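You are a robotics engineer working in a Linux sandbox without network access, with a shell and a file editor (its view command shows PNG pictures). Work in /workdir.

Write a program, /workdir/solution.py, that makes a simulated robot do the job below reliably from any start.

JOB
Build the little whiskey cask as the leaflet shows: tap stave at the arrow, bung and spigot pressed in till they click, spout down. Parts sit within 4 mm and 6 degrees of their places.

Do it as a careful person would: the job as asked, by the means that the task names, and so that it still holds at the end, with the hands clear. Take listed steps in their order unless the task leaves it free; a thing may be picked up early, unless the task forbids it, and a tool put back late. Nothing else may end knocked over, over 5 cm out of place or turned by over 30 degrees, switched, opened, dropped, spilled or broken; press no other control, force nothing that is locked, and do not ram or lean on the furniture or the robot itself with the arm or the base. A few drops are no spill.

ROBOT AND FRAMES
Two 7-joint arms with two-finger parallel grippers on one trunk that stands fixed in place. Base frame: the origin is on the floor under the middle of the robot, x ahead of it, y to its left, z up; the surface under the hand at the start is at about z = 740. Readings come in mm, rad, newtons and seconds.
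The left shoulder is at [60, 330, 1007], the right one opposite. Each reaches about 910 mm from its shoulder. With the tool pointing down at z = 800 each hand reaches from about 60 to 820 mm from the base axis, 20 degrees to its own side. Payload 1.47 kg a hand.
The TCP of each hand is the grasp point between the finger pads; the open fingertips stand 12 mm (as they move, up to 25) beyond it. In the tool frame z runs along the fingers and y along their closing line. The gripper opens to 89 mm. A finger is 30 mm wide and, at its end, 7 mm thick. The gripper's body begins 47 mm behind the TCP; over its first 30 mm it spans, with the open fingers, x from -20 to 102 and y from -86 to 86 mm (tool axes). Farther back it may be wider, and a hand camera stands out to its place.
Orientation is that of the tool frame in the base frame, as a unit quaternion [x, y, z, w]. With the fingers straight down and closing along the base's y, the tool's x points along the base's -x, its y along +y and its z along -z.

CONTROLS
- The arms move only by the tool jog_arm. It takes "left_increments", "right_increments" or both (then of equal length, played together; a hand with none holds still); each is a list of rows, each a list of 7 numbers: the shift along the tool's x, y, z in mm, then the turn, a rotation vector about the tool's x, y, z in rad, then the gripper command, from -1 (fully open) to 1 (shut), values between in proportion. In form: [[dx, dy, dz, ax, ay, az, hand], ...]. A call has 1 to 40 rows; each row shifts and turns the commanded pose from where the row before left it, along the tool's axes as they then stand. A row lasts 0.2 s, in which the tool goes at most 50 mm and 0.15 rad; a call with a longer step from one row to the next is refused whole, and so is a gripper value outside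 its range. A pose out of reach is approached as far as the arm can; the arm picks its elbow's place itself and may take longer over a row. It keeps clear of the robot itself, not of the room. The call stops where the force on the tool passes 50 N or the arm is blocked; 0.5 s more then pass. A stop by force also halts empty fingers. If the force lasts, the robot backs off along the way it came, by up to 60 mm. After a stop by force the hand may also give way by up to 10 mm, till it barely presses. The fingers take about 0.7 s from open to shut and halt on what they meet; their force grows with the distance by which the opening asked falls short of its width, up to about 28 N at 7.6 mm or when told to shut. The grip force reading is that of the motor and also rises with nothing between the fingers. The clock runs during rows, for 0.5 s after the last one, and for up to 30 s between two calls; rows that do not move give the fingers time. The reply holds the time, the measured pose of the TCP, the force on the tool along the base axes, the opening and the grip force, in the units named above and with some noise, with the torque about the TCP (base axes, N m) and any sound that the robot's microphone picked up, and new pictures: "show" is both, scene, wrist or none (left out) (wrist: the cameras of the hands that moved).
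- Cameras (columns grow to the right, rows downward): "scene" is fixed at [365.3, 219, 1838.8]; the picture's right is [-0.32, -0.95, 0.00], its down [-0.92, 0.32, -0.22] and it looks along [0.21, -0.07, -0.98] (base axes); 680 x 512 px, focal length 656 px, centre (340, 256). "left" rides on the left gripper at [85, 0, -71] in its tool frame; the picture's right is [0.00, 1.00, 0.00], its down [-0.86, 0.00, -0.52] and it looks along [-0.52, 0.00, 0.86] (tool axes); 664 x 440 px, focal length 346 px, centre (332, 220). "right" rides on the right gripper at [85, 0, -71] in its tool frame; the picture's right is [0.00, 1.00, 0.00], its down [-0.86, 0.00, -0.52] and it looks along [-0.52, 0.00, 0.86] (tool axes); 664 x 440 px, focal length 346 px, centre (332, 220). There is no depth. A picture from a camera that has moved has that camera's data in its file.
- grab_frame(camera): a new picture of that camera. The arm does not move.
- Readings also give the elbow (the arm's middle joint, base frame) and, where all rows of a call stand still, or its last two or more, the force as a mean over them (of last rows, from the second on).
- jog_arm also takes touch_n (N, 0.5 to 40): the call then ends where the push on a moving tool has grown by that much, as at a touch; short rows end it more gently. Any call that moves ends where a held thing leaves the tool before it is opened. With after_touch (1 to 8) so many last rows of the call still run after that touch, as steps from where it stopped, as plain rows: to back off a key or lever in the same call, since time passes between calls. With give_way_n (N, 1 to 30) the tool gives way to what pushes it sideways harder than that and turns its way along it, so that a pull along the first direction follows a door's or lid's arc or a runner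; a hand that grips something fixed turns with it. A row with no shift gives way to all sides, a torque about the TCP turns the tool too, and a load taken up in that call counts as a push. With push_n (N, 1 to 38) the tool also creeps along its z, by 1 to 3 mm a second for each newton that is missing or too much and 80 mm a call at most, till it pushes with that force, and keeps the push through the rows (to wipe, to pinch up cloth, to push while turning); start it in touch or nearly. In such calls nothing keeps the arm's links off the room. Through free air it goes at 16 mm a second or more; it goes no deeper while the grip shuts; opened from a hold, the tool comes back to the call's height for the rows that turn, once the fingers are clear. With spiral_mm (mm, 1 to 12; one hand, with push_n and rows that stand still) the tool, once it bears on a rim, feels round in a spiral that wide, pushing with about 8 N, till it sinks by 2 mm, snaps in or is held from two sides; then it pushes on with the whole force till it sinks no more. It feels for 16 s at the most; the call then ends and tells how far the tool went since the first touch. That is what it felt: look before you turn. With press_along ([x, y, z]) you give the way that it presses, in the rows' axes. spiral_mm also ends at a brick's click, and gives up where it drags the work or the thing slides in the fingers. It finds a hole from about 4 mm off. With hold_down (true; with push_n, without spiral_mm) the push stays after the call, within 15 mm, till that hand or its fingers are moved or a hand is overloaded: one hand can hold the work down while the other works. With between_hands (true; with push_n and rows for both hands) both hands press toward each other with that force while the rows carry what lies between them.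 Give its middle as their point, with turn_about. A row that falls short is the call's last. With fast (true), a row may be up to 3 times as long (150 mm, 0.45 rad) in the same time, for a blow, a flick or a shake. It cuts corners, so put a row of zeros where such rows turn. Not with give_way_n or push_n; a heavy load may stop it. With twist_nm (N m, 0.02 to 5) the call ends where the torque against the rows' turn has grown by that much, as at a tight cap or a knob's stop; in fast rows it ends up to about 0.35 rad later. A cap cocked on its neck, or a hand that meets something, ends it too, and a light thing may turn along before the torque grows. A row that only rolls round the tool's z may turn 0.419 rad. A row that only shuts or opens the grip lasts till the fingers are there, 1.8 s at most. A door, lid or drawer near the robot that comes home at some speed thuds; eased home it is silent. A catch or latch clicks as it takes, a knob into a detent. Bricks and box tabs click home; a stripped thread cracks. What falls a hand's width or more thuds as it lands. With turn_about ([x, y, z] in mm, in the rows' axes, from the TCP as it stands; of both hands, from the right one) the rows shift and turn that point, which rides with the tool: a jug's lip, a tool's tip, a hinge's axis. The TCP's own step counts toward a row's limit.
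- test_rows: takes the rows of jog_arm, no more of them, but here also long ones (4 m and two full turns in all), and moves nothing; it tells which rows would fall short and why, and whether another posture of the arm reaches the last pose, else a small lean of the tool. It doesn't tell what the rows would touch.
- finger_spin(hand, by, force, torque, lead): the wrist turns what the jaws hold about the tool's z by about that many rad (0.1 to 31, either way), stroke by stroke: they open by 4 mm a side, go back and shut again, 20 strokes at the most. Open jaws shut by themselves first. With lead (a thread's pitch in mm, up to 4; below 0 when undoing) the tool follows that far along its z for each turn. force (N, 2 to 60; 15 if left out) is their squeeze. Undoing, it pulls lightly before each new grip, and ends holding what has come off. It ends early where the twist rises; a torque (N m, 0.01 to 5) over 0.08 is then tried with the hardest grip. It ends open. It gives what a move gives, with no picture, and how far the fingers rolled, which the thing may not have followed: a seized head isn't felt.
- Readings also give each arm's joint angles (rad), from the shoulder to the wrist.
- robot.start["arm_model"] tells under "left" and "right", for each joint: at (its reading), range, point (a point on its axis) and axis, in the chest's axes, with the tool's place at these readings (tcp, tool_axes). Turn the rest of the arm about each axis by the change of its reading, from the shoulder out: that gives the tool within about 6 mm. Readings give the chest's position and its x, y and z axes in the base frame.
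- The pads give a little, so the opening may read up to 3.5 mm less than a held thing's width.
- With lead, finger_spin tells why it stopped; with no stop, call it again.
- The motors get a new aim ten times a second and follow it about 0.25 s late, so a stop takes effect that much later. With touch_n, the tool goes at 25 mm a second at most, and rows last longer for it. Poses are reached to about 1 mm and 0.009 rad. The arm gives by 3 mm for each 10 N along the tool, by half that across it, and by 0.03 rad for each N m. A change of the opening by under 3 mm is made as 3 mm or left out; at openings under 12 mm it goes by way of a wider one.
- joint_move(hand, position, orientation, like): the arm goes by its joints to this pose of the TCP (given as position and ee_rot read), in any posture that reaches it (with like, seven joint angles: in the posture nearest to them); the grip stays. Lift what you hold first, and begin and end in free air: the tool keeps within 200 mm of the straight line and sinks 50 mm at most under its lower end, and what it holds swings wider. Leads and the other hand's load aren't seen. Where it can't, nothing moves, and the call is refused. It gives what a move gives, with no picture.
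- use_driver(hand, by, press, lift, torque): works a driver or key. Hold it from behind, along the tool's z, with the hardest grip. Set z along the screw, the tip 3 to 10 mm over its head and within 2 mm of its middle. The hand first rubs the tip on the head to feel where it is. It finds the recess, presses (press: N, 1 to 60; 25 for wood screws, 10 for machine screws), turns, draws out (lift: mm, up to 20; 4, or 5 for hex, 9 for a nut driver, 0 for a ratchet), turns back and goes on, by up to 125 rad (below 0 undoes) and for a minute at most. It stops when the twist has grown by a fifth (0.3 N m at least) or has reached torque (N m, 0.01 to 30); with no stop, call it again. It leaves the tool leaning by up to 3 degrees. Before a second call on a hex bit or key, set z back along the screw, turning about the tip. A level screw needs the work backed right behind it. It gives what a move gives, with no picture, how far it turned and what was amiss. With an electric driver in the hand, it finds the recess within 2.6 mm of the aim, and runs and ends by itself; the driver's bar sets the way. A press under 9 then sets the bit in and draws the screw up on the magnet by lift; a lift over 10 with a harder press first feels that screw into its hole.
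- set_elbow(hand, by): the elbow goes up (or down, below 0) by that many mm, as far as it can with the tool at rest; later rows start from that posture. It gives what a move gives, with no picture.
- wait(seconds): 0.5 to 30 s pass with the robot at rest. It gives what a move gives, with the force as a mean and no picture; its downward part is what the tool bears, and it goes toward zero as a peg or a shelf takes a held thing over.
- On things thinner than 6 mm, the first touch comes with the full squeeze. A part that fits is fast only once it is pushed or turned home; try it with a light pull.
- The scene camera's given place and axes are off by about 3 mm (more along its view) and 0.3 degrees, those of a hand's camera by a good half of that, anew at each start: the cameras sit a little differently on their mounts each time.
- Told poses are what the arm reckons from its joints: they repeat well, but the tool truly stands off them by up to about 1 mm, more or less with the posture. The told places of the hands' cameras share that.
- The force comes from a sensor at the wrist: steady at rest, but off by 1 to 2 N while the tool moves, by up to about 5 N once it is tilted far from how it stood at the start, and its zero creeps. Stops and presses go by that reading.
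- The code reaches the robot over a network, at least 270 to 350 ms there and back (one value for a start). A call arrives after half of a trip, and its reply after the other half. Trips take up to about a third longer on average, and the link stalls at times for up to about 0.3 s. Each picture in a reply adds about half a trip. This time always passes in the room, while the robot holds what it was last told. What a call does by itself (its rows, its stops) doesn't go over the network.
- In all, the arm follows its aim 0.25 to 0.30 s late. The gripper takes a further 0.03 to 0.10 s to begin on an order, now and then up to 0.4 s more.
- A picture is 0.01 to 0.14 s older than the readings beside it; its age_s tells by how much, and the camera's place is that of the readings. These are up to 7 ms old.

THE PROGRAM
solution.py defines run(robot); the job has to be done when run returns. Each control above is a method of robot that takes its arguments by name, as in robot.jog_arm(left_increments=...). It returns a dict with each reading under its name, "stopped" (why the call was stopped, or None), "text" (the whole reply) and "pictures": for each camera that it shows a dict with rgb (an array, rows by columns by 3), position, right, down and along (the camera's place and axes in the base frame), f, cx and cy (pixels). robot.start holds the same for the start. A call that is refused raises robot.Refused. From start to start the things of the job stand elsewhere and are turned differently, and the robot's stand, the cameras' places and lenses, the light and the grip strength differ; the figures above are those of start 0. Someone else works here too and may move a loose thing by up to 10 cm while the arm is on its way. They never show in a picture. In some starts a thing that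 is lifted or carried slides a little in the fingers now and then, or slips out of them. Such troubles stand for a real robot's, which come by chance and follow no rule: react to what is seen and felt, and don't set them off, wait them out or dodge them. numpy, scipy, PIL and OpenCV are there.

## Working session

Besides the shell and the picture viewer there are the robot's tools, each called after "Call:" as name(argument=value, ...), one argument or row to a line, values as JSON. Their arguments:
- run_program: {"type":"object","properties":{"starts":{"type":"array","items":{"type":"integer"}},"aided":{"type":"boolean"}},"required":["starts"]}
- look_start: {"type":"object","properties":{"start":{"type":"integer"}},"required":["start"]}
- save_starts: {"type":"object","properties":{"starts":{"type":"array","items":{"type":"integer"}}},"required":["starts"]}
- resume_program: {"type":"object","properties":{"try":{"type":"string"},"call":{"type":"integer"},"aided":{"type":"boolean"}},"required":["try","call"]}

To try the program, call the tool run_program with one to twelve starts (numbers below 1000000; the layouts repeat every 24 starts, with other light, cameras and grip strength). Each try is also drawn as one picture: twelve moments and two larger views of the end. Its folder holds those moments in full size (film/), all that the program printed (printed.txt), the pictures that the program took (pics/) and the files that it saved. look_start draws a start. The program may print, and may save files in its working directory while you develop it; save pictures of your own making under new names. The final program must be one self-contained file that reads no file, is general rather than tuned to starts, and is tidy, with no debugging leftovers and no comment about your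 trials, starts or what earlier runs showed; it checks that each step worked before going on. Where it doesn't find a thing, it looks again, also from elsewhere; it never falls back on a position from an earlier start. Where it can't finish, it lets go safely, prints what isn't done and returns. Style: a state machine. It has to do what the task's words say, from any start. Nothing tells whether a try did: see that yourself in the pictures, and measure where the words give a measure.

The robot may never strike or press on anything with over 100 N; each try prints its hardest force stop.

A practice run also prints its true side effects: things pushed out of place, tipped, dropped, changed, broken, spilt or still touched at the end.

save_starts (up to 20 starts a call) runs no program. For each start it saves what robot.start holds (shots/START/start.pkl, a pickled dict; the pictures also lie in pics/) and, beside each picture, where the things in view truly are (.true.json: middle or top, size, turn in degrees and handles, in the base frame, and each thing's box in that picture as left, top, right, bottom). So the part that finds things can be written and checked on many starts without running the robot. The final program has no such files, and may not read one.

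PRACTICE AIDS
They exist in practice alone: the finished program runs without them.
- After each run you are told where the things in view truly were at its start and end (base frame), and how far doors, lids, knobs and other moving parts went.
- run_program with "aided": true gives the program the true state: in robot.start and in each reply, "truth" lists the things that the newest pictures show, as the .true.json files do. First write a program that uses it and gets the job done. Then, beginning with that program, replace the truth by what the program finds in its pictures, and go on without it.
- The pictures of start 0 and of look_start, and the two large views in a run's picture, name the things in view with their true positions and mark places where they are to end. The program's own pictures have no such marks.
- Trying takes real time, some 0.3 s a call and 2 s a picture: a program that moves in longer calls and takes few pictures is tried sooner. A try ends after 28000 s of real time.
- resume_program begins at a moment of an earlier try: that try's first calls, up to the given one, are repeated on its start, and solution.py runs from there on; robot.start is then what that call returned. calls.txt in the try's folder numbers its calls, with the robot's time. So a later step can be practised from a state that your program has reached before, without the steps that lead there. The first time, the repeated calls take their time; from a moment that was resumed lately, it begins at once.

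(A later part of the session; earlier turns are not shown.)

```bash
cd /workdir; cat > tmp/tr.py <<'E'
import json,pickle
def truth(s):
    th={}
    for c in ['scene','left','right']:
        for t in json.load(open(f'/workdir/shots/{s}/pics/000_{c}.true.json'))['things']:
            k=(t['name'],tuple(t['centre']))
            if k not in th: th[k]=t
    return list(th.values())
def load(s): return pickle.load(open(f'/workdir/shots/{s}/start.pkl','rb'))
E
cd tmp; python3 - <<'E'
from tr import *
f=lambda t:'(%d,%d,%d y%d t%d)'%(*t['centre'],t['yaw'],t['tilt'])
for s in range(28):
    T=truth(s)
    g=lambda n:' '.join(f(t) for t in T if t['name']==n)
    print(s,'stand',g('cask stand'),'tap',g('tap stave'),'bung',g('bung'),'spig',g('brass spigot'),'head',g('cask head'), 'z0',[t['foot_top_z'][0] for t in T if t['name']=='cask stand'])
print()
for s in range(24):
    T=truth(s)
    print(s,' '.join('(%d,%d,%d t%d)'%(*t['centre'],t['tilt']) for t in T if t['name']=='oak stave'))
import numpy as np
for n in ['iron hoop','copper hoop','brass hoop','cask head']:
    a=np.array([t['centre']+[t['tilt']] for s in range(24) for t in truth(s) if t['name']==n]); print(n,len(a),a.min(0),a.max(0))
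print(set((t['name'],tuple(t['size'])) for s in range(28) for t in truth(s)))
E
python3 -c "import sys,numpy,scipy,cv2,PIL;print(sys.version,numpy.__version__,scipy.__version__,cv2.__version__)"; pip list 2>/dev/null; which gcc g++ cc
```

```text
0 stand (509,125,761 y-91 t0) tap (542,460,808 y-101 t90) bung (763,63,752 y91 t90) spig (676,107,773 y-86 t90) head (774,-216,754 y81 t0) z0 [740.0]
1 stand (593,60,761 y-90 t0) tap (566,357,808 y-90 t90) bung (761,12,762 y-84 t0) spig (757,65,773 y-84 t90) head (826,-271,754 y114 t0) z0 [740.0]
2 stand (572,73,761 y97 t0) tap (566,357,808 y-90 t90) bung (804,13,752 y-164 t90) spig (726,82,773 y-91 t90) head (722,-269,754 y122 t0) z0 [740.0]
3 stand (611,64,761 y-90 t0) tap (566,357,808 y-90 t90) bung (768,-3,752 y-54 t90) spig (766,113,773 y-102 t90) head (739,-251,754 y116 t0) z0 [740.0]
4 stand (587,58,761 y-94 t0) tap (423,366,808 y-70 t90) bung (705,27,752 y179 t90) spig (754,144,773 y-79 t90) head (694,-270,754 y-9 t0) z0 [740.0]
5 stand (620,65,761 y2 t0) tap (578,397,808 y-92 t96) bung (782,74,757 y-173 t90) spig (753,111,773 y-78 t90) head (727,-233,754 y169 t0) z0 [740.0]
6 stand (592,53,761 y-89 t0) tap (598,341,808 y-86 t90) bung (728,-27,751 y-85 t69) spig (741,69,773 y-90 t90) head (824,-268,754 y-140 t0) z0 [740.0]
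7 stand (549,60,761 y90 t0) tap (463,362,808 y-74 t99) bung (675,12,752 y150 t90) spig (764,122,773 y-98 t90) head (791,-297,754 y-5 t0) z0 [740.0]
8 stand (602,12,761 y-95 t0) tap (566,307,808 y-90 t90) bung (752,-33,752 y22 t90) spig (761,77,773 y-92 t90) head (761,-303,754 y-35 t0) z0 [740.0]
9 stand (560,58,761 y-98 t0) tap (566,357,808 y-90 t90) bung (805,38,752 y-18 t90) spig (738,111,773 y-95 t90) head (830,-235,754 y-80 t0) z0 [740.0]
10 stand (563,83,761 y-93 t0) tap (566,357,808 y-90 t90) bung (728,18,754 y-107 t180) spig (723,121,773 y-91 t90) head (888,-215,754 y-108 t0) z0 [740.0]
11 stand (557,153,761 y-87 t0) tap (557,458,808 y-90 t99) bung (806,140,751 y-21 t70) spig (762,174,773 y-102 t90) head (798,-182,754 y-78 t0) z0 [740.0]
12 stand (593,60,761 y-90 t0) tap (566,357,808 y-90 t90) bung (740,-17,757 y148 t137) spig (759,69,773 y-78 t90) head (781,-271,754 y-118 t0) z0 [740.0]
13 stand (593,4,761 y-93 t0) tap (566,307,808 y-90 t90) bung (719,-41,752 y80 t90) spig (756,72,773 y-95 t90) head (679,-327,754 y-42 t0) z0 [740.0]
14 stand (604,67,761 y-102 t0) tap (566,357,808 y-90 t90) bung (808,63,751 y16 t70) spig (752,118,773 y-88 t90) head (845,-287,754 y149 t0) z0 [740.0]
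15 stand (489,132,761 y91 t0) tap (566,407,808 y-90 t90) bung (745,81,752 y102 t90) spig (660,105,773 y-87 t90) head (766,-238,754 y-169 t0) z0 [740.0]
16 stand (555,66,761 y-93 t0) tap (566,357,808 y-90 t90) bung (736,22,762 y-114 t0) spig (758,70,773 y-114 t90) head (752,-230,754 y179 t0) z0 [740.0]
17 stand (613,52,761 y-87 t0) tap (566,357,808 y-90 t90) bung (747,-12,752 y38 t90) spig (763,104,773 y-104 t90) head (763,-285,754 y50 t0) z0 [740.0]
18 stand (545,122,761 y-99 t0) tap (652,424,808 y-89 t90) bung (677,115,752 y-117 t90) spig (757,161,773 y-87 t90) head (759,-254,754 y-179 t0) z0 [740.0]
19 stand (593,60,761 y-90 t0) tap (566,357,808 y-90 t90) bung (734,71,762 y-97 t0) spig (742,123,773 y-97 t90) head (737,-275,754 y-128 t0) z0 [740.0]
20 stand (565,60,761 y-80 t0) tap (452,351,808 y-59 t90) bung (704,11,752 y130 t90) spig (733,127,773 y-90 t90) head (765,-244,754 y-20 t0) z0 [740.0]
21 stand (588,48,761 y-89 t0) tap (566,357,808 y-91 t90) bung (739,3,752 y153 t90) spig (761,119,773 y-99 t90) head (694,-278,754 y-7 t0) z0 [740.0]
22 stand (567,50,761 y-91 t0) tap (566,357,808 y-90 t90) bung (751,10,762 y-79 t0) spig (742,63,773 y-79 t90) head (694,-277,754 y-18 t0) z0 [740.0]
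23 stand (574,105,761 y86 t0) tap (566,407,808 y-90 t90) bung (716,43,752 y146 t90) spig (748,180,773 y-106 t90) head (771,-237,754 y32 t0) z0 [740.0]
24 stand (510,125,761 y-91 t0) tap (543,460,808 y-101 t90) bung (763,63,752 y91 t90) spig (677,107,773 y-86 t90) head (774,-217,754 y81 t0) z0 [740.0]
25 stand (593,60,761 y-90 t0) tap (566,357,808 y-90 t90) bung (761,12,762 y-84 t0) spig (757,65,773 y-84 t90) head (826,-271,754 y114 t0) z0 [740.0]
26 stand (572,73,761 y97 t0) tap (566,357,808 y-90 t90) bung (804,13,752 y-164 t90) spig (726,82,773 y-91 t90) head (722,-269,754 y122 t0) z0 [740.0]
27 stand (611,64,761 y-90 t0) tap (566,357,808 y-90 t90) bung (768,-3,752 y-54 t90) spig (766,113,773 y-102 t90) head (739,-251,754 y116 t0) z0 [740.0]

0 (531,389,808 t0) (509,321,808 t10) (688,483,749 t90) (593,482,754 t90) (541,308,799 t38) (900,415,748 t90) (808,397,748 t90)
1 (400,251,748 t90) (534,193,749 t90) (590,432,748 t91) (670,298,768 t97) (618,220,808 t0) (710,451,748 t90) (691,382,755 t86)
2 (607,320,808 t0) (663,241,769 t90) (647,455,748 t90) (760,280,765 t99) (713,201,754 t90) (873,311,802 t0) (814,321,749 t91)
3 (568,285,808 t0) (376,179,748 t90) (623,440,748 t90) (786,401,750 t90) (631,152,773 t69) (823,342,802 t0) (767,320,750 t85)
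4 (400,262,749 t85) (404,188,755 t90) (510,515,748 t90) (493,309,754 t90) (615,251,754 t90) (566,526,748 t90) (780,243,802 t0)
5 (463,147,748 t90) (483,223,748 t90) (727,399,807 t22) (676,325,769 t87) (606,304,767 t78) (754,397,809 t9) (771,235,764 t90)
6 (419,192,748 t90) (610,198,808 t0) (652,347,808 t0) (646,253,754 t90) (748,118,748 t90) (655,463,748 t90) (730,302,754 t90)
7 (428,312,748 t90) (480,199,749 t85) (545,437,749 t91) (460,313,766 t97) (622,253,763 t106) (769,440,748 t90) (759,295,748 t90)
8 (432,144,748 t90) (509,-16,759 t81) (625,307,808 t0) (648,235,808 t0) (744,159,754 t90) (693,362,750 t84) (834,248,748 t90)
9 (370,273,748 t90) (545,251,762 t72) (623,461,748 t90) (648,285,808 t0) (618,232,808 t0) (844,440,748 t90) (761,302,761 t111)
10 (483,291,748 t90) (485,239,748 t90) (648,357,808 t0) (648,285,808 t0) (612,239,754 t90) (587,449,748 t90) (840,400,748 t90)
11 (452,347,802 t0) (635,379,768 t81) (600,476,803 t32) (654,519,749 t92) (714,245,748 t90) (728,457,808 t0) (777,347,748 t90)
12 (429,243,748 t90) (531,171,749 t87) (497,413,748 t90) (615,304,754 t90) (648,213,808 t0) (693,292,754 t90) (738,174,753 t102)
13 (468,303,748 t90) (431,98,748 t90) (779,301,754 t103) (618,270,808 t0) (656,84,754 t85) (650,434,748 t90) (755,221,765 t106)
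14 (446,375,748 t90) (382,216,748 t90) (611,441,748 t91) (648,285,808 t0) (671,220,769 t90) (795,396,748 t90) (691,328,754 t90)
15 (568,335,808 t0) (444,291,748 t90) (643,497,748 t90) (648,335,808 t0) (664,202,748 t90) (713,506,802 t0) (779,375,748 t90)
16 (568,285,808 t0) (653,133,755 t103) (597,480,748 t90) (682,310,767 t94) (665,268,772 t67) (756,407,749 t85) (840,318,748 t90)
17 (614,301,754 t90) (497,252,748 t90) (629,508,748 t90) (699,235,754 t90) (648,213,808 t0) (728,357,808 t0) (779,353,748 t90)
18 (489,368,748 t90) (514,284,748 t90) (840,531,748 t90) (771,352,769 t90) (737,282,808 t0) (924,451,748 t90) (854,431,760 t95)
19 (567,286,808 t0) (607,212,756 t85) (728,456,748 t90) (643,313,769 t95) (705,276,761 t85) (801,294,774 t59) (830,319,748 t91)
20 (491,290,808 t0) (643,229,748 t90) (413,434,748 t90) (534,420,764 t90) (591,268,808 t5) (880,354,748 t90) (844,304,748 t90)
21 (427,351,748 t90) (400,167,748 t90) (530,393,752 t90) (648,285,808 t0) (691,126,748 t91) (728,459,748 t90) (695,262,754 t90)
22 (486,247,748 t90) (644,207,771 t75) (614,406,750 t84) (648,285,808 t0) (690,168,751 t83) (842,407,748 t90) (754,240,757 t102)
23 (473,352,802 t0) (525,257,748 t90) (679,408,767 t94) (648,335,808 t0) (648,263,808 t0) (769,400,750 t98) (807,358,753 t102)
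iron hoop 24 [ 405. -167.  746.    0.] [649.   4. 746.   0.]
copper hoop 24 [ 682. -150.  746.    0.] [790.  11. 746.   0.]
brass hoop 24 [ 388. -327.  746.    0.] [ 608. -106.  746.    0.]
cask head 24 [ 679. -327.  754.    0.] [ 888. -182.  754.    0.]
{('iron hoop', (121.0, 121.0, 13.0)), ('oak stave', (45.0, 17.0, 125.0)), ('brass spigot', (16.0, 47.0, 45.0)), ('cask head', (105.0, 105.0, 29.0)), ('bung', (24.0, 24.0, 29.0)), ('stave holder', (212.0, 200.0, 21.0)), ('knurled pillar', (25.0, 25.0, 110.0)), ('tap stave', (45.0, 125.0, 20.0)), ('cask stand', (140.0, 165.0, 42.0)), ('finial', (19.0, 19.0, 22.0)), ('brass hoop', (110.0, 110.0, 13.0)), ('copper hoop', (116.0, 116.0, 13.0))}
3.13.15 (main, Aug  5 2026, 12:25:43) [GCC 15.3.0] 2.3.5 1.16.1 4.12.0which: no gcc in (/usr/local/sbin:/usr/local/bin:/usr/sbin:/usr/bin:/sbin:/bin)
which: no g++ in (/usr/local/sbin:/usr/local/bin:/usr/sbin:/usr/bin:/sbin:/bin)
which: no cc in (/usr/local/sbin:/usr/local/bin:/usr/sbin:/usr/bin:/sbin:/bin)
```

```bash
cd /workdir; mkdir -p dev; cat > dev/base0.py <<'E'
import numpy as np, cv2, pickle, time
from scipy.spatial.transform import Rotation as Rot
def unit(v):
    v=np.asarray(v,float); return v/np.linalg.norm(v)
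def frame(z,x):
    z=unit(z); x=np.asarray(x,float); x=unit(x-z*(x@z)); return np.column_stack([x,np.cross(z,x),z])
CAM_P=np.array([85.,0,-71]); CAM_A=unit([-0.5175,0,0.8557])
CAM_R=np.column_stack([[0,1,0],np.cross(CAM_A,[0,1,0]),CAM_A])
class Arm:
    def __init__(s,robot,h):
        s.robot=robot; s.h=h; s.g=-1; s.read(robot.start)
    def read(s,r):
        s.r=r; s.p=np.array(r[s.h+'_position']); s.R=Rot.from_quat(r[s.h+'_ee_rot']).as_matrix()
    def rows(s,p,R,step=40,ang=0.14,p0=None,R0=None):
        p0=s.p if p0 is None else p0; R0=s.R if R0 is None else R0
        rv=Rot.from_matrix(R0.T@R).as_rotvec()
        n=max(1,int(np.ceil(max(np.linalg.norm(p-p0)/step,np.linalg.norm(rv)/ang))))
        out=[];Rc=R0
        for i in range(n):
            out.append([*(Rc.T@(p-p0)/n),*(rv/n),s.g]); Rc=Rc@Rot.from_rotvec(rv/n).as_matrix()
        return [[float(x) for x in r] for r in out]
    def go(s,p,R=None,step=40,**k):
        R=s.R if R is None else R; p=np.asarray(p,float)
        rows=s.rows(p,R,step)
        while rows:
            r=s.robot.jog_arm(**{s.h+'_increments':rows[:40]},**k); rows=rows[40:]
            s.read(r)
            if r['stopped']: break
        print(s.h,'go',p.round(1),'err',(s.p-p).round(1),np.degrees(Rot.from_matrix(R.T@s.R).magnitude()).round(2),r['stopped'],r[s.h+'_joint angles'],r[s.h+'_force'])
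        return r
    def look(s,target,direc,dist,down,name=None):
        a=unit(direc); d=np.asarray(down,float); d=unit(d-a*(a@d)); Rc=np.column_stack([np.cross(d,a),d,a])
        R=Rc@CAM_R.T; p=np.asarray(target)-a*dist-R@CAM_P
        s.go(p,R)
        return s.snap(name)
    def snap(s,name=None):
        r=s.robot.grab_frame(camera=s.h); pic=r['pictures'][s.h]
        if name: pickle.dump(r,open(name+'.pkl','wb'))
        return pic
E
cat dev/base0.py > solution.py; cat >> solution.py <<'E'
import os
def run(robot):
    print(os.getcwd(), os.listdir('.'), os.path.exists('/workdir/dev/base0.py'), os.cpu_count())
    print([m for m in dir(robot) if not m.startswith('__')])
    print(robot.start['truth'])
    L=Arm(robot,'left'); R=Arm(robot,'right')
    t=time.time()
    L.go([370,450,1090])
    print(L.r['text']); print(L.r.keys())
    R.go([500,-50,1050])
    for i,(tg,d) in enumerate([([930,50,870],300),([960,130,910],190),([960,-30,910],190),([900,130,820],190),([900,-30,820],190)]):
        R.look(tg,[0.75,0,-0.66],d,[0.66,0,0.75],'leaf%d'%i)
    print(R.r['text'])
    R.go([600,0,1000],frame([0,0,-1],[-1,0,0]))
    R.look([509,125,770],[0,0,-1],190,[1,0,0],'stand0')
    R.look([509,125,770],[0.52,0,-.86],190,[1,0,0],'stand1')
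    R.look([700,90,760],[0.52,0,-.86],190,[1,0,0],'spig1')
    R.look([700,90,760],[0,0,-1],190,[1,0,0],'spig0')
    R.look([774,-216,760],[0.52,0,-.86],190,[1,0,0],'head1')
    R.look([600,-60,760],[0.52,0,-.86],220,[1,0,0],'hoop1')
    L.look([530,400,810],[0.8,0,-.6],230,[1,0,0],'rack1')
    L.go([450,400,1000],frame([0,0,-1],[-1,0,0]))
    L.look([620,400,760],[0,0,-1],300,[1,0,0],'rack0')
    L.look([830,400,750],[0.52,0,-.86],190,[1,0,0],'stave1')
    print(time.time()-t)
E
```

```text
(no output)
```

Call:
run_program(
  starts=[0],
  aided=true,
)

```text
start 0: the program ran to its end; ended at 39 s after 32 calls; force stops 0; side effects: none; picture: runs/004_start0/film.png
truly, at the start (base frame, mm): cask stand middle [509.0, 125.0, 761.0], turned -91.0 degrees; tap stave middle [542.0, 460.0, 808.0], turned -101.0 degrees; oak stave middle [531.0, 389.0, 808.0], turned -100.0 degrees; oak stave middle [509.0, 321.0, 808.0], turned -100.0 degrees; oak stave middle [688.0, 483.0, 749.0], turned -99.0 degrees; oak stave middle [593.0, 482.0, 754.0], turned 163.0 degrees; oak stave middle [541.0, 308.0, 799.0], turned -119.0 degrees; oak stave middle [900.0, 415.0, 748.0], turned -165.0 degrees; oak stave middle [808.0, 397.0, 748.0], turned 172.0 degrees; iron hoop middle [528.0, -62.0, 746.0], turned 90.0 degrees; copper hoop middle [708.0, -57.0, 746.0], turned -86.0 degrees; brass hoop middle [516.0, -211.0, 746.0], turned 112.0 degrees; cask head middle [774.0, -216.0, 754.0], turned 81.0 degrees; bung middle [763.0, 63.0, 752.0], turned 91.0 degrees; brass spigot middle [676.0, 107.0, 773.0], turned -86.0 degrees; finial middle [570.0, -355.0, 759.0], turned -90.0 degrees
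truly, at the end (base frame, mm): cask stand middle [509.0, 125.0, 761.0], turned -91.0 degrees; tap stave middle [542.0, 460.0, 808.0], turned -101.0 degrees; oak stave middle [531.0, 389.0, 808.0], turned -100.0 degrees; oak stave middle [509.0, 321.0, 808.0], turned -100.0 degrees; oak stave middle [688.0, 483.0, 749.0], turned -99.0 degrees; oak stave middle [593.0, 482.0, 754.0], turned 163.0 degrees; oak stave middle [541.0, 308.0, 799.0], turned -119.0 degrees; oak stave middle [900.0, 415.0, 748.0], turned -165.0 degrees; oak stave middle [808.0, 397.0, 748.0], turned 172.0 degrees; iron hoop middle [528.0, -62.0, 746.0], turned 90.0 degrees; copper hoop middle [708.0, -57.0, 746.0], turned -86.0 degrees; brass hoop middle [516.0, -211.0, 746.0], turned 112.0 degrees; cask head middle [774.0, -216.0, 754.0], turned 81.0 degrees; bung middle [763.0, 63.0, 752.0], turned 91.0 degrees; brass spigot middle [676.0, 107.0, 773.0], turned -86.0 degrees; stave holder middle [612.0, 374.0, 750.0], turned -100.0 degrees
, 0.375, 0.11, 1.6, -2.663] [0.1, -0.3, -0.3]
right go [859.8 -30.  903.3] err [-166.1   35.1  121.3] 6.36 None [0.567, 0.995, -0.215, 0.424, 0.096, 1.557, -2.67] [0.0, -0.7, -0.4]
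t: 11.9
left_position: [370.3, 450.0, 1089.9]
left_ee_rot: [-0.001, 1.0, 0.0, 0.0]
left_force: [0.0, 0.0, 0.1]
left_torque: [0.0, 0.0, 0.0]
left_width: 88.8
left_grasp_force: 0.1
left_joint angles: [0.908, -0.867, -0.78, 2.103, -0.572, 1.71, -2.89]
left_elbow: [-34.1, 510.0, 1225.0]
right_position: [693.7, 5.1, 1024.6]
right_ee_rot: [0.0, 0.995, 0.002, 0.097]
right_force: [0.0, -0.7, -0.4]
right_torque: [0.09, 0.0, 0.03]
right_width: 88.8
right_grasp_force: 0.1
right_joint angles: [0.567, 0.995, -0.215, 0.424, 0.096, 1.557, -2.67]
right_elbow: [297.0, -193.1, 1124.1]
right hand out of reach, approached as far as the arm can: row 1 (row 1: the arm is stretched; short by 25.0 mm and 0.017 rad)
right joints allow a turn about the tool's z of: [5.76, -0.349]
chest position: [-0.0, -0.0, 1007.2]
chest axes: [[1.0, 0.0, 0.0], [0.0, 1.0, 0.0], [0.0, 0.0, 1.0]]
right go [ 600.    0. 1000.] err [1.1 0.5 0.5] 0.34 None [0.593, 0.599, -0.072, 1.119, 0.037, 1.428, -2.609] [0.1, 0.0, -0.3]
right go [545.  125.  855.3] err [ 26.6 -62.1  72. ] 15.65 None [0.586, 1.134, 0.033, 0.375, 0.126, 1.855, -2.519] [-0.3, 0.4, 0.0]
right go [495.7 125.  861.6] err [0.3 0.  0.5] 0.2 None [0.789, 0.646, 0.024, 1.436, -0.016, 1.061, -2.328] [0.0, 0.1, -0.6]
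right go [686.7  90.  851.6] err [-49.6   7.2   1.9] 0.23 None [0.634, 1.251, 0.014, 0.396, -0.014, 1.494, -2.498] [-0.2, 0.0, -0.2]
right go [736.   90.  845.3] err [-99.1   7.8   8.3] 31.17 None [0.635, 1.25, 0.016, 0.4, -0.014, 1.492, -2.498] [-0.3, 0.2, -0.1]
right go [ 760.7 -216.   851.6] err [ 0.6 -1.1 -0.3] 0.26 None [0.164, 1.082, -0.01, 0.712, 0.012, 1.347, -2.983] [0.4, -0.3, -0.1]
right go [571.2 -60.  877.3] err [-1.5 -1.2 -0.5] 0.16 None [0.466, 0.442, 0.021, 1.717, -0.01, 0.983, -2.651] [0.0, 0.4, -0.2]
left go [451.4 400.  913.9] err [ 0.4  0.1 -0.1] 0.24 None [0.927, -0.86, -1.127, 2.639, -1.07, 0.806, -2.587] [0.2, 0.3, 0.0]
left go [ 450.  400. 1000.] err [-0.5 -0.5 -0.2] 0.36 None [1.169, -0.712, -1.063, 2.187, -0.621, 1.386, -2.784] [-0.2, 0.5, -0.2]
left go [656.  400.  955.3] err [-29.9   0.    5.8] 4.35 None [2.85, -1.138, -2.133, 0.421, -0.866, 2.225, -3.058] [-0.4, 0.3, 0.0]
left go [816.7 400.  841.6] err [-180.2   -0.3  110.9] 24.95 None [2.866, -1.157, -2.142, 0.396, -0.873, 2.189, -3.07] [-0.8, -0.2, 0.3]
34.368542432785034
```

```bash
cd /workdir; ls runs/004_start0 runs/004_start0/*/; head -c 5500 runs/004_start0/printed.txt | cut -c1-900; cat runs/004_start0/calls.txt | head -8
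```

```text
runs/004_start0:
calls.txt
film
film.png
head1.pkl
hoop1.pkl
leaf0.pkl
leaf1.pkl
leaf2.pkl
leaf3.pkl
leaf4.pkl
pics
printed.txt
rack0.pkl
rack1.pkl
solution.py
spig0.pkl
spig1.pkl
stand0.pkl
stand1.pkl
stave1.pkl

runs/004_start0/film/:
00_0s.png
01_6s.png
02_6s.png
03_12s.png
04_19s.png
05_19s.png
06_24s.png
07_24s.png
08_30s.png
09_36s.png
10_36s.png
11_39s.png

runs/004_start0/pics/:
000_left.json
000_left.png
000_right.json
000_right.png
000_scene.json
000_scene.png
005_right.json
005_right.png
007_right.json
007_right.png
009_right.json
009_right.png
011_right.json
011_right.png
014_right.json
014_right.png
017_right.json
017_right.png
020_right.json
020_right.png
022_right.json
022_right.png
024_right.json
024_right.png
027_right.json
027_right.png
030_right.json
030_right.png
032_left.json
032_left.png
036_left.json
036_left.png
038_left.json
038_left.png
/workdir/runs/004_start0 ['.link', 'solution.py', 'printed.txt', 'pics'] True 2
['Refused', '_answer', '_n', 'start']
[{'name': 'cask stand', 'centre': [509.0, 125.0, 761.0], 'size': [140.0, 165.0, 42.0], 'yaw': -91.0, 'tilt': 0, 'foot_top_z': [740.0, 782.0]}, {'name': 'tap stave', 'centre': [542.0, 460.0, 808.0], 'size': [45.0, 125.0, 20.0], 'yaw': -101.0, 'tilt': 90, 'foot_top_z': [746.0, 871.0]}, {'name': 'oak stave', 'centre': [531.0, 389.0, 808.0], 'size': [45.0, 17.0, 125.0], 'yaw': -100.0, 'tilt': 0, 'foot_top_z': [746.0, 871.0]}, {'name': 'oak stave', 'centre': [509.0, 321.0, 808.0], 'size': [45.0, 17.0, 125.0], 'yaw': -100.0, 'tilt': 10, 'foot_top_z': [745.0, 871.0]}, {'name': 'oak stave', 'centre': [688.0, 483.0, 749.0], 'size': [45.0, 17.0, 125.0], 'yaw': -99.0, 'tilt': 90, 'foot_top_z': [736.0, 762.0]}, {'name': 'oak stave', 'centre': [593.0, 482.0, 754.0], 'size': [45.0, 17.0, 125.0], 'yaw':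 163.0, 'tilt': 90, 'foot_top_z': [744.0, 765.0]}, {'name': 'oak stave', 'centre': [541.0, 308.0, 799
left go [ 370.  450. 1090.] err [0.2 0.5 0.1] 0.23 None [0.909, -0.869, -0.782, 2.103, -0.572, 1.712, -2.892] [0.1, 0.1, 0.1]
t: 1.7
left_position: [370.2, 450.5, 1090.1]
left_ee_rot: [-0.001, 1.0, -0.002, 0.0]
left_force: [0.1, 0.1, 0.1]
left_torque: [-0.01, 0.0, 0.0]
left_width: 88.8
left_grasp_force: 0.1
left_joint angles: [0.909, -0.869, -0.782, 2.103, -0.572, 1.712, -2.892]
left_elbow: [-34.2, 510.0, 1224.0]
right_position: [444.1, -131.5, 987.4]
right_ee_rot: [0.001, 1.0, 0.0, 0.0]
right_force: [-0.2, 0.4, -0.2]
right_torque: [-0.05, -0.04, 0.0]
right_width: 88.8
right_grasp_force: 0.0
right_joint angles: [0.819, -0.145, -0.325, 2.131, -0.051, 1.147, -2.623]
right_elbow: [77.0, -335.9, 1304.1]
left joints allow a turn about the tool's z of: [0.873, -6.283]
chest position: [0.1, -0.0, 1007.2]
chest axes: [[1.0, 0.0, -0.0001], [0.0, 1.0, 0.0], [0.0001, 0.0, 1.0]]
dict_keys(['stopped', 'text', 't', 'left_position', 'left_ee_rot', 'left_force', 'left_torque', 'left_width', 'left_grasp_force', 'left_joint angles', 'left_elbow', 'right_position', 'right_ee_rot', 'right_force', 'right_torque', 'right_width', 'right_grasp_force', 'right_joint angles', 'right_elbow', "left joints allow a turn about the tool's z of", 'chest position', 'chest axes', 'truth', 'pictures'])
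right go [ 500.  -50. 1050.] err [ 0.3  0.5 -0.5] 0.16 None [0.831, 0.154, -0.29, 1.623, 0.044, 1.372, -2.604] [0.1, 0.1, 0.0]
right go [ 807.2   50.  1026. ] err [-124.6  -40.9   10. ] 6.93 None [0.578, 1.002, -0.234, 0.372, 0.113, 1.614, -2.662] [0.0, 0.2, 0.9]
right go [919.8 130.  993.3] err [-236.7 -121.1   43.1] 6.82 None [0.578, 0.995, -0.234, 0.384, 0.112, 1.606, -2.663] [0.0, -0.2, -0.2]
right go [919.8 -30.  993.3] err [-234.5   38.1   41.6] 6.71 None [0.578, 0.991, -0.23, 0.396, 0.11, 1.595, -2.665] [0.2, 0.1, -0.2]
right go [859.8 130.  903.3] err [-173.6 -121.6  128.5] 6.71 None [0.572, 1.007, -0.229, 0.375, 0.11, 1.6, -2.663] [0.1, -0.3, -0.3]
right go [859.8 -30.  903.3] err [-166.1   35.1  121.3] 6.36 None [0.567, 0.995, -0.215, 0.424, 0.096, 1.557, -2.67] [0.0, -0.7, -0.4]
t: 11.9
left_position: [370.3, 450.0, 1089.9]
left_ee_rot: [-0.001, 1.0, 0.0, 0.0]
left_force: [0.0, 0.0, 0.1]
left_torque: [0.0, 0.0, 0.0]
left_width: 88.8
left_grasp_force: 0.1
left_joint angles: [0.908, -0.867, -0.78, 2.103, -0.572, 1.71, -2.89]
left_elbow: [-34.1, 510.0, 1225.0]
right_position: [693.7, 5.1, 1024.6]
right_ee_rot: [0.0, 0.995, 0.002, 0.097]
right_force: [0.0, -0.7, -0.4]
right_torque: [0.09, 0.0, 0.03]
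right_width: 88.8
right_grasp_force: 0.1
right_joint angles: [0.567, 0.995, -0.215, 0.424, 0.096, 1.557, -2.67]
right_elbow: [297.0, -193.1, 1124.1]
right hand out of reach, approached as far as the arm can: row 1 (row 1: the arm is stretched; short by 25.0 mm and 0.017 rad)
right joints allow a turn about the tool's z of: [5.76, -0.349]
chest position: [-0.0, -0.0, 1007.2]
chest axes: [[1.0, 0.0, 0.0], [0.0, 1.0, 0.0], [0.0, 0.0, 1.0]]
right go [ 600.    0. 1000.] err [1.1 0.5 0.5] 0.34 None [0.593, 0.599, -0.072, 1.119, 0.037, 1.428, -2.609] [0.1, 0.0, -0.3]
right go [545.  125.  855.3] err [ 26.6 -62.1  
1 1.7 s jog_arm
2 3.3 s jog_arm
3 5.5 s jog_arm
4 5.9 s grab_frame
5 7.0 s jog_arm
6 7.3 s grab_frame
7 8.6 s jog_arm
8 8.8 s grab_frame
```

```bash
cd /workdir; cat > tmp/v.py <<'E'
import sys,cv2,numpy as np,pickle
# usage: v.py out scale cols file[:x0,y0,x1,y1] ...
out,sc,cols=sys.argv[1],float(sys.argv[2]),int(sys.argv[3]); ims=[]
for a in sys.argv[4:]:
    f,_,c=a.partition(':')
    if f.endswith('.pkl'):
        r=pickle.load(open(f,'rb')); p=r['pictures'] if 'pictures' in r else {'a':r}
        im=list(p.values())[0]['rgb'][...,::-1]
    else: im=cv2.imread(f)
    if c:
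        v=c.split(','); x0,y0,x1,y1=map(int,v[:4]); im=im[y0:y1,x0:x1]
        if 'r' in v[4:]: im=im[::-1,::-1]
        if 'g' in v[4:]: im=(255*(im/255.)**0.6).astype(np.uint8)
    ims.append(cv2.resize(np.ascontiguousarray(im),None,fx=sc,fy=sc,interpolation=cv2.INTER_CUBIC if sc>=1 else cv2.INTER_AREA))
H=max(i.shape[0] for i in ims);W=max(i.shape[1] for i in ims)
rows=-(-len(ims)//cols); o=np.zeros((H*rows,W*cols,3),np.uint8)
for k,i in enumerate(ims): o[k//cols*H:k//cols*H+i.shape[0],k%cols*W:k%cols*W+i.shape[1]]=i
cv2.imwrite(out,o)
E
r=runs/004_start0; python3 tmp/v.py tmp/a.png 1 2 $r/leaf0.pkl:0,0,664,440,r $r/stand1.pkl:0,0,664,440,g $r/spig1.pkl:0,0,664,440,g $r/head1.pkl:0,0,664,440,g $r/rack1.pkl:0,0,664,440,g $r/rack0.pkl:0,0,664,440,g
```

```text
(no output)
```

View /workdir/tmp/a.png

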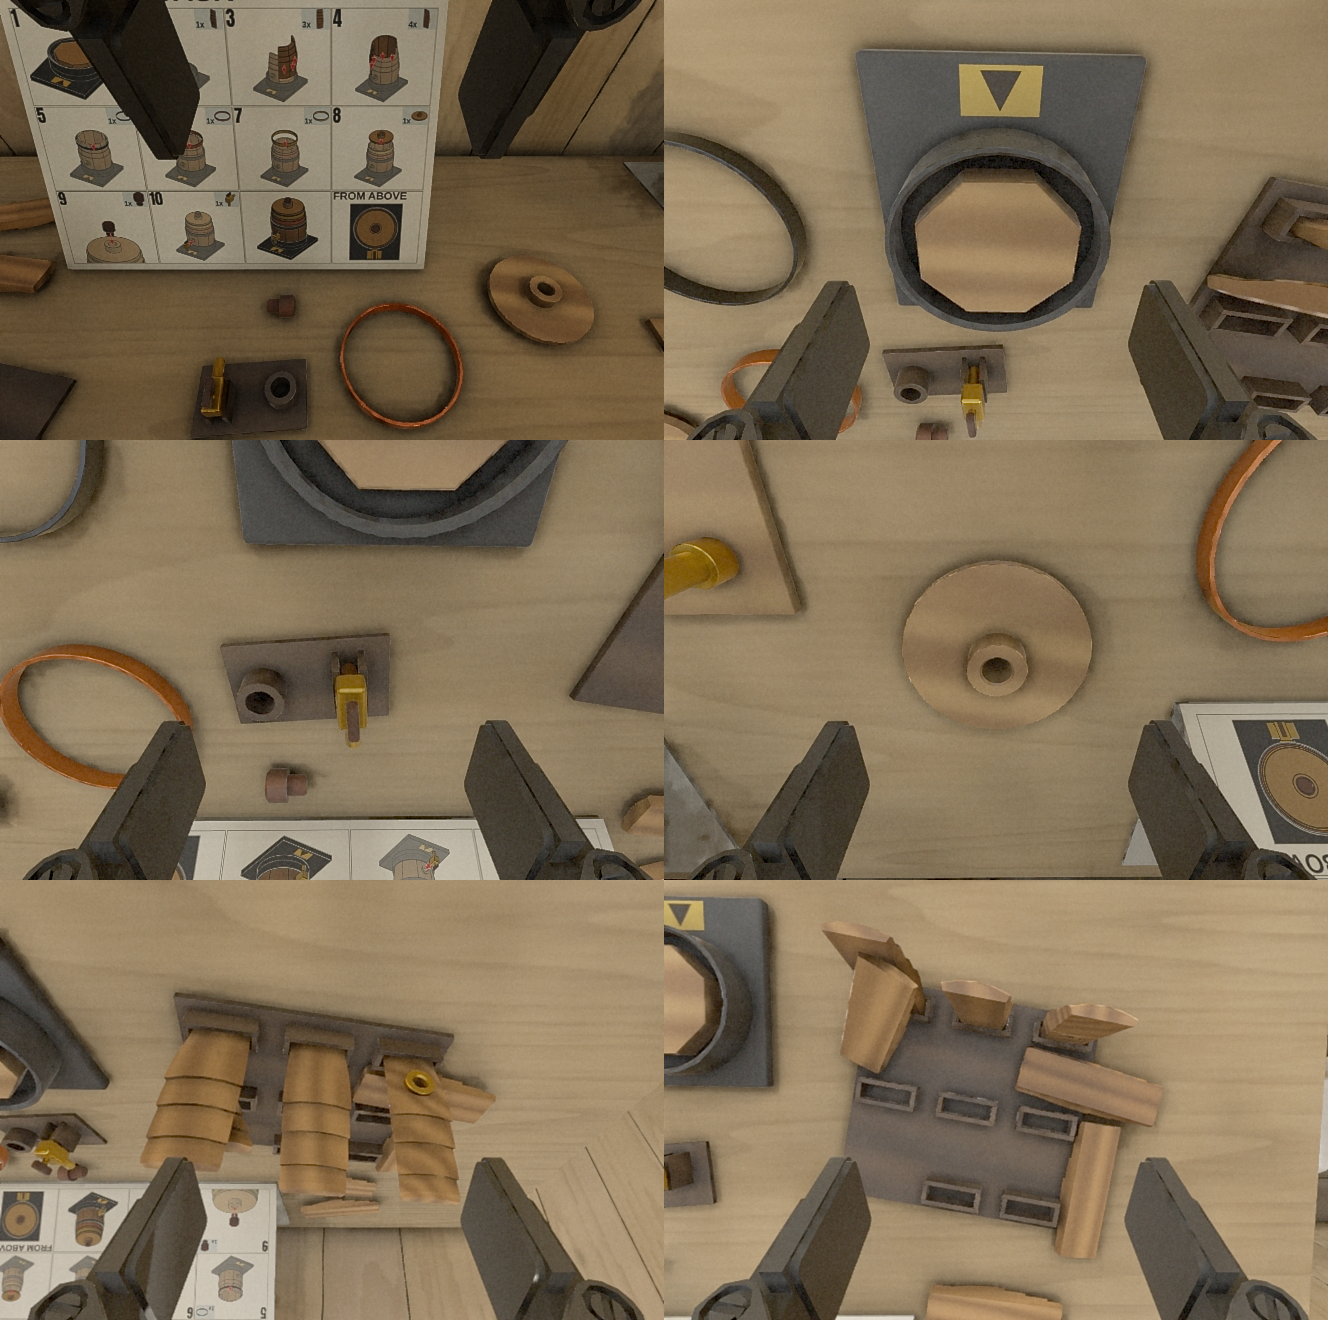

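```bash
cd /workdir; cat > tmp/k.py <<'E'
from tr import *
import numpy as np
from scipy.spatial.transform import Rotation as Rot
np.set_printoptions(precision=3,suppress=True,linewidth=150)
for s in [0,1,2,5,11]:
    d=load(s)
    for h in ['left','right']:
        m=d['arm_model'][h]
        P=np.array(m['point']);A=np.array(m['axis']);q=np.array(m['at'])
        # bring to zero configuration
        R=np.eye(3);t=np.zeros(3);P0=[];A0=[]
        for i in range(7):
            P0.append(R@P[i]+t);A0.append(R@A[i])
            Ri=Rot.from_rotvec(-q[i]*A[i]/np.linalg.norm(A[i])).as_matrix()
            t=R@(P[i]-Ri@P[i])+t;R=R@Ri
        if s==0:
            print(h,np.array(P0),np.array(A0),sep='\n')
        print(s,h,R@np.array(m['tcp'])+t,(R@np.array(m['tool_axes']).T).ravel(), d['chest position'],P[0])
for s in range(24):
    d=load(s); print(s,d['left_position'],np.round(d['left_joint angles'],2),d['right_position'],np.round(d['right_joint angles'],2),[round(p['f']) for p in d['pictures'].values()], d['pictures']['scene']['position'].round())
E
cd tmp; python3 k.py
```

```text
left
[[ 60.    330.      0.   ]
 [ 60.    330.      0.   ]
 [ 60.014 330.029 293.032]
 [112.508 330.058 293.03 ]
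 [ 35.017 329.965 635.471]
 [ 35.017 329.965 635.471]
 [-41.015 329.993 732.456]]
[[ 0.  0. -1.]
 [ 0.  1.  0.]
 [ 0.  0. -1.]
 [ 0.  1.  0.]
 [ 0.  0. -1.]
 [ 0.  1.  0.]
 [ 0.  0. -1.]]
0 left [-40.99  330.019 882.256] [-1. -0. -0.  0. -1. -0. -0. -0.  1.] [-0.0, -0.0, 1007.2] [ 60. 330.   0.]
right
[[  60.    -330.       0.   ]
 [  60.    -330.       0.   ]
 [  59.985 -330.001  293.05 ]
 [ 112.496 -330.027  292.992]
 [  35.009 -329.954  635.521]
 [  35.009 -329.954  635.521]
 [ -40.968 -330.027  732.474]]
[[ 0.  0.  1.]
 [-0.  1.  0.]
 [-0.  0.  1.]
 [-0.  1. -0.]
 [ 0.  0.  1.]
 [-0.  1. -0.]
 [-0.  0.  1.]]
0 right [ -40.954 -330.015  882.274] [-1.  0. -0. -0. -1.  0. -0.  0.  1.] [-0.0, -0.0, 1007.2] [  60. -330.    0.]
1 left [-41.033 329.934 882.304] [-1.  0. -0. -0. -1. -0. -0. -0.  1.] [-0.1, -0.1, 1006.9] [ 60. 330.   0.]
1 right [ -40.81  -329.94   882.323] [-1.  0.  0. -0. -1.  0.  0.  0.  1.] [-0.1, -0.1, 1006.9] [  60. -330.    0.]
2 left [-40.918 330.026 882.356] [-1.  0.  0. -0. -1.  0.  0.  0.  1.] [0.2, -0.0, 1007.0] [ 60. 330.   0.]
2 right [ -41.008 -330.12   882.227] [-1. -0.  0.  0. -1. -0.  0. -0.  1.] [0.2, -0.0, 1007.0] [  60. -330.    0.]
5 left [-41.05  330.093 882.458] [-1. -0.  0.  0. -1. -0.  0. -0.  1.] [0.1, 0.2, 1007.0] [ 60. 330.   0.]
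5 right [ -40.898 -329.959  882.355] [-1. -0. -0.  0. -1.  0. -0.  0.  1.] [0.1, 0.2, 1007.0] [  60. -330.    0.]
11 left [-41.052 329.942 882.313] [-1.  0. -0. -0. -1. -0. -0. -0.  1.] [0.3, -0.1, 1007.0] [ 60. 330.   0.]
11 right [ -41.072 -329.915  882.255] [-1. -0. -0.  0. -1. -0. -0. -0.  1.] [0.3, -0.1, 1007.0] [  60. -330.    0.]
0 [370.0, 278.5, 1096.7] [ 0.93 -0.66 -0.51  2.16 -0.31  1.58 -2.63] [444.0, -131.4, 987.5] [ 0.82 -0.14 -0.32  2.13 -0.05  1.15 -2.62] [656, 346, 346] [ 365.  219. 1839.]
1 [336.7, 619.6, 1052.0] [-0.96 -0.27  0.13  2.07  0.04  1.34  2.3 ] [444.8, -128.8, 1020.8] [ 0.95 -0.16 -0.43  2.05 -0.07  1.24 -2.6 ] [650, 346, 346] [ 235.  385. 1918.]
2 [337.8, 617.7, 1092.0] [-0.96 -0.26  0.13  1.95  0.04  1.45  2.31] [433.5, -163.4, 1001.7] [ 1.45 -0.39 -0.9   2.16 -0.32  1.24 -2.45] [703, 346, 346] [ 341.  220. 1912.]
3 [343.6, 612.8, 1058.8] [-0.94 -0.27  0.14  2.05  0.04  1.35  2.33] [484.8, -225.3, 1000.8] [ 1.67 -0.49 -1.22  2.06 -0.48  1.3  -2.51] [550, 346, 346] [ 344.  154. 1938.]
4 [399.5, 232.9, 1062.9] [ 0.63 -0.45 -0.28  2.18 -0.12  1.4  -2.74] [438.4, -148.5, 1051.8] [ 1.51 -0.36 -0.91  2.   -0.29  1.37 -2.44] [634, 346, 346] [ 333.   86. 1905.]
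5 [423.6, 185.5, 1052.7] [ 0.68 -0.31 -0.26  2.1  -0.08  1.34 -2.69] [365.6, -140.2, 1087.7] [ 1.03 -0.44 -0.37  2.08 -0.16  1.47 -2.43] [703, 346, 346] [ 212. 1049. 1534.]
6 [347.4, 608.8, 1036.7] [-0.93 -0.27  0.14  2.12  0.04  1.29  2.34] [422.4, -189.0, 1059.4] [ 1.43 -0.51 -0.84  2.07 -0.38  1.44 -2.42] [703, 346, 346] [ 149.  680. 1655.]
7 [464.9, 248.6, 1015.7] [ 1.34 -0.43 -0.97  2.12 -0.36  1.3  -2.63] [508.8, -208.0, 995.0] [-1.24  0.53  1.74  1.97 -0.54  1.31 -2.46] [676, 346, 346] [ 329.  111. 1905.]
8 [442.0, 136.4, 986.0] [ 0.7  -0.15 -0.22  2.15 -0.04  1.14 -2.64] [400.9, -230.5, 1095.5] [ 1.36 -0.64 -0.75  2.05 -0.42  1.59 -2.43] [679, 346, 346] [ 353. -268. 1815.]
9 [337.9, 618.3, 1075.8] [-0.96 -0.27  0.13  2.01  0.04  1.4   2.31] [362.6, -147.7, 1081.3] [ 1.04 -0.46 -0.38  2.12 -0.17  1.46 -2.43] [639, 346, 346] [ 340.  671. 1748.]
10 [542.2, 311.7, 988.1] [ 1.84 -0.75 -1.43  1.89 -0.75  1.43 -2.55] [425.5, -182.9, 1072.1] [ 1.44 -0.48 -0.84  2.02 -0.35  1.46 -2.43] [602, 346, 346] [ 239.  -83. 1827.]
11 [434.2, 344.9, 1061.4] [-1.   -0.53  0.75  2.11  0.35  1.44  2.77] [518.3, -85.5, 1039.3] [ 0.13  0.15  0.4   1.67 -0.06  1.34 -2.61] [703, 346, 346] [ 372.  109. 1867.]
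12 [419.6, 195.7, 1013.4] [ 0.67 -0.33 -0.27  2.22 -0.09  1.23 -2.7 ] [375.5, -111.4, 1071.9] [ 1.02 -0.35 -0.34  2.06 -0.12  1.4  -2.43] [609, 346, 346] [ 210. -182. 1847.]
13 [435.3, 156.3, 1065.4] [ 0.7  -0.23 -0.23  1.99 -0.05  1.37 -2.66] [411.4, -211.2, 1039.9] [ 1.39 -0.6  -0.82  2.17 -0.43  1.42 -2.41] [571, 346, 346] [ 359.  125. 1894.]
14 [342.5, 613.7, 1010.1] [-0.73 -0.26 -0.06  2.18 -0.02  1.22  2.37] [374.9, -113.6, 1079.3] [ 0.83 -0.33 -0.19  2.05 -0.06  1.42 -2.48] [691, 346, 346] [ 311.  226. 1996.]
15 [419.1, 196.6, 1074.4] [ 0.66 -0.34 -0.26  2.06 -0.09  1.41 -2.7 ] [441.5, -138.5, 1025.3] [ 1.46 -0.29 -0.88  2.05 -0.23  1.28 -2.48] [676, 346, 346] [ 290.    4. 1891.]
16 [426.6, 178.8, 1057.0] [ 0.68 -0.29 -0.25  2.07 -0.07  1.35 -2.68] [433.8, -160.8, 1043.3] [ 1.45 -0.39 -0.86  2.06 -0.3   1.36 -2.46] [588, 346, 346] [ 367.  103. 1843.]
17 [340.9, 615.7, 1015.9] [-0.73 -0.26 -0.05  2.17 -0.01  1.23  2.36] [432.2, -165.9, 1057.3] [ 1.48 -0.43 -0.88  2.03 -0.33  1.4  -2.44] [669, 346, 346] [ 337.   64. 1945.]
18 [317.1, 637.1, 1037.1] [-0.53 -0.28 -0.3   2.11 -0.08  1.3   2.34] [454.7, -88.5, 1048.0] [ 0.46 -0.06  0.09  1.87  0.01  1.32 -2.6 ] [631, 346, 346] [ 259.  288. 1875.]
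19 [467.7, 259.6, 1024.9] [ 1.48 -0.56 -1.06  2.08 -0.49  1.38 -2.54] [376.7, -105.3, 1085.0] [ 0.87 -0.31 -0.21  2.01 -0.06  1.44 -2.46] [552, 346, 346] [ 234. -165. 1836.]
20 [449.9, 238.1, 1033.8] [ 1.27 -0.44 -0.87  2.11 -0.34  1.35 -2.61] [425.1, -184.5, 1013.4] [ 1.42 -0.48 -0.88  2.18 -0.38  1.3  -2.43] [635, 346, 346] [ 358. -147. 1810.]
21 [425.3, 181.5, 1081.4] [ 0.68 -0.29 -0.24  2.   -0.07  1.43 -2.69] [410.4, -213.7, 1069.9] [ 1.38 -0.59 -0.78  2.09 -0.41  1.5  -2.43] [703, 346, 346] [ 164.  259. 2190.]
22 [349.0, 606.7, 1010.3] [-0.7  -0.26 -0.05  2.18 -0.02  1.22  2.39] [363.5, -146.2, 1091.4] [ 1.02 -0.45 -0.37  2.09 -0.16  1.48 -2.44] [703, 346, 346] [ 314.  332. 1860.]
23 [394.7, 242.2, 1096.9] [ 1.51 -0.78 -0.8   2.05 -0.53  1.68 -2.33] [375.4, -111.7, 1080.6] [ 0.84 -0.33 -0.19  2.04 -0.06  1.42 -2.48] [703, 346, 346] [ 356.  316. 1815.]
```

```bash
cd /workdir; cat > dev/kin0.py <<'E'
import numpy as np
from scipy.spatial.transform import Rotation as Rot
def rot_axis(k,a):
    a=np.asarray(a,float); c,s=np.cos(a),np.sin(a); M=np.zeros(a.shape+(3,3)); i,j=(k+1)%3,(k+2)%3
    M[...,k,k]=1;M[...,i,i]=c;M[...,j,j]=c;M[...,j,i]=s;M[...,i,j]=-s
    return M
Rx=lambda a:rot_axis(0,a); Ry=lambda a:rot_axis(1,a); Rz=lambda a:rot_axis(2,a)
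UP=np.array([52.5,0,293.]);FORE=np.array([-77.5,0,342.5]);HAND=np.array([-76,0,246.8]);FLIP=np.diag([-1.,-1,1])
LO=np.array([-3.054,-2.024,-3.054,0.4,-3.054,-1.658,-3.054]);HI=np.array([3.054,2.059,3.054,3.159,3.054,3.106,3.054])
SIGN={'left':np.array([-1,1,-1,1,-1,1,-1.]),'right':np.ones(7)}
SH={'left':np.array([60,330,1007.]),'right':np.array([60,-330,1007.])}
def fk(h,q):
    q=np.asarray(q)*SIGN[h]
    R3=Rz(q[...,0])@Ry(q[...,1])@Rz(q[...,2]);E=SH[h]+R3@UP;R4=R3@Ry(q[...,3]);W=E+R4@FORE
    R6=R4@Rz(q[...,4])@Ry(q[...,5])
    return W+R6@HAND,R6@Rz(q[...,6])@FLIP,E,W
def ik(h,p,R,n=121):
    q7=np.linspace(LO[6],HI[6],n);R6=R@FLIP@Rz(-q7);W=p-SH[h]-R6@HAND;d=np.linalg.norm(W,axis=1)
    la,lb=np.linalg.norm(UP),np.linalg.norm(FORE);c=(d*d-la*la-lb*lb)/(2*la*lb);ok=np.abs(c)<1
    q7,R6,W,d=q7[ok],R6[ok],W[ok],d[ok];q4=0.3998+np.arccos(c[ok])
    wl=(Ry(-q4)@UP+FORE)/d[:,None];w=W/d[:,None];y=R6[:,:,1];wy=(w*y).sum(1);e1=w-wy[:,None]*y;m=np.linalg.norm(e1,axis=1)+1e-12;e1/=m[:,None];e2=np.cross(y,e1)
    ca=wl[:,2]/m;ok=np.abs(ca)<1;sa=np.sqrt(np.clip(1-ca*ca,0,1));out=[]
    for sg in(1,-1):
        u=ca[:,None]*e1+sg*sa[:,None]*e2;x=(w-wl[:,2:]*u)/wl[:,:1];R4=np.stack([x,np.cross(u,x),u],-1)
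        R3=R4@Ry(-q4);M=np.swapaxes(R4,1,2)@R6
        q5=np.arctan2(-M[:,0,1],M[:,1,1]);q6=np.arctan2(-M[:,2,0],M[:,2,2])
        for s2 in(1,-1):
            q2=s2*np.arccos(np.clip(R3[:,2,2],-1,1));q1=np.arctan2(s2*R3[:,1,2],s2*R3[:,0,2]);q3=np.arctan2(s2*R3[:,2,1],-s2*R3[:,2,0])
            out.append(np.stack([q1,q2,q3,q4,q5,q6,q7],1)[ok])
    Q=np.concatenate(out);Q=Q[((Q>=LO)&(Q<=HI)).all(1)]
    return Q*SIGN[h]
E
cat > tmp/k.py <<'E'
import sys;sys.path.insert(0,'../dev')
from tr import *
from kin0 import *
import time
np.set_printoptions(precision=3,suppress=True,linewidth=150)
d=load(0)
for h in['left','right']:
    q=d[h+'_joint angles'];p,R,E,W=fk(h,q);print(p,d[h+'_position'],E,d[h+'_elbow'])
    t=time.time();Q=ik(h,p,R);print(time.time()-t,len(Q),np.abs(fk(h,Q)[0]-p).max(),np.abs(fk(h,Q)[1]-R).max(),Q[np.abs(Q-q).sum(1).argmin()])
def ray(c,u,v):
    r=c['along']+c['right']*(u-c['cx'])/c['f']+c['down']*(v-c['cy'])/c['f'];return c['position'],r/np.linalg.norm(r)
def tri(*rs):
    A=sum(np.eye(3)-np.outer(d,d) for o,d in rs);b=sum((np.eye(3)-np.outer(d,d))@o for o,d in rs);return np.linalg.solve(A,b)
s=d['pictures']['scene'];r=pickle.load(open('../runs/004_start0/leaf0.pkl','rb'))['pictures']['right']
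print(tri(ray(s,201,175),ray(r,663-69,439-268)),tri(ray(s,425,105),ray(r,663-424,439-268)),tri(ray(s,153,39),ray(r,663-14,439-17)))
E
cd tmp; python3 k.py
```

```text
[ 370.654  278.47  1097.322] [370.0, 278.5, 1096.7] [  -6.045  461.415 1265.792] [-6.2, 460.9, 1266.0]
0.0006234645843505859 204 0.030407102433287037 0.00017861875735201765 [ 0.901 -0.656 -0.497  2.158 -0.294  1.576 -2.647]
[ 444.308 -131.69   987.687] [444.0, -131.4, 987.5] [  76.953 -336.414 1304.114] [77.0, -335.9, 1304.1]
0.00038552284240722656 132 0.06589712811955906 0.00012948753488304515 [ 0.999 -0.157 -0.495  2.131 -0.082  1.149 -2.596]
[816.879 324.252 740.703] [805.369 -93.281 760.632] [945.025 309.922 972.979]
```

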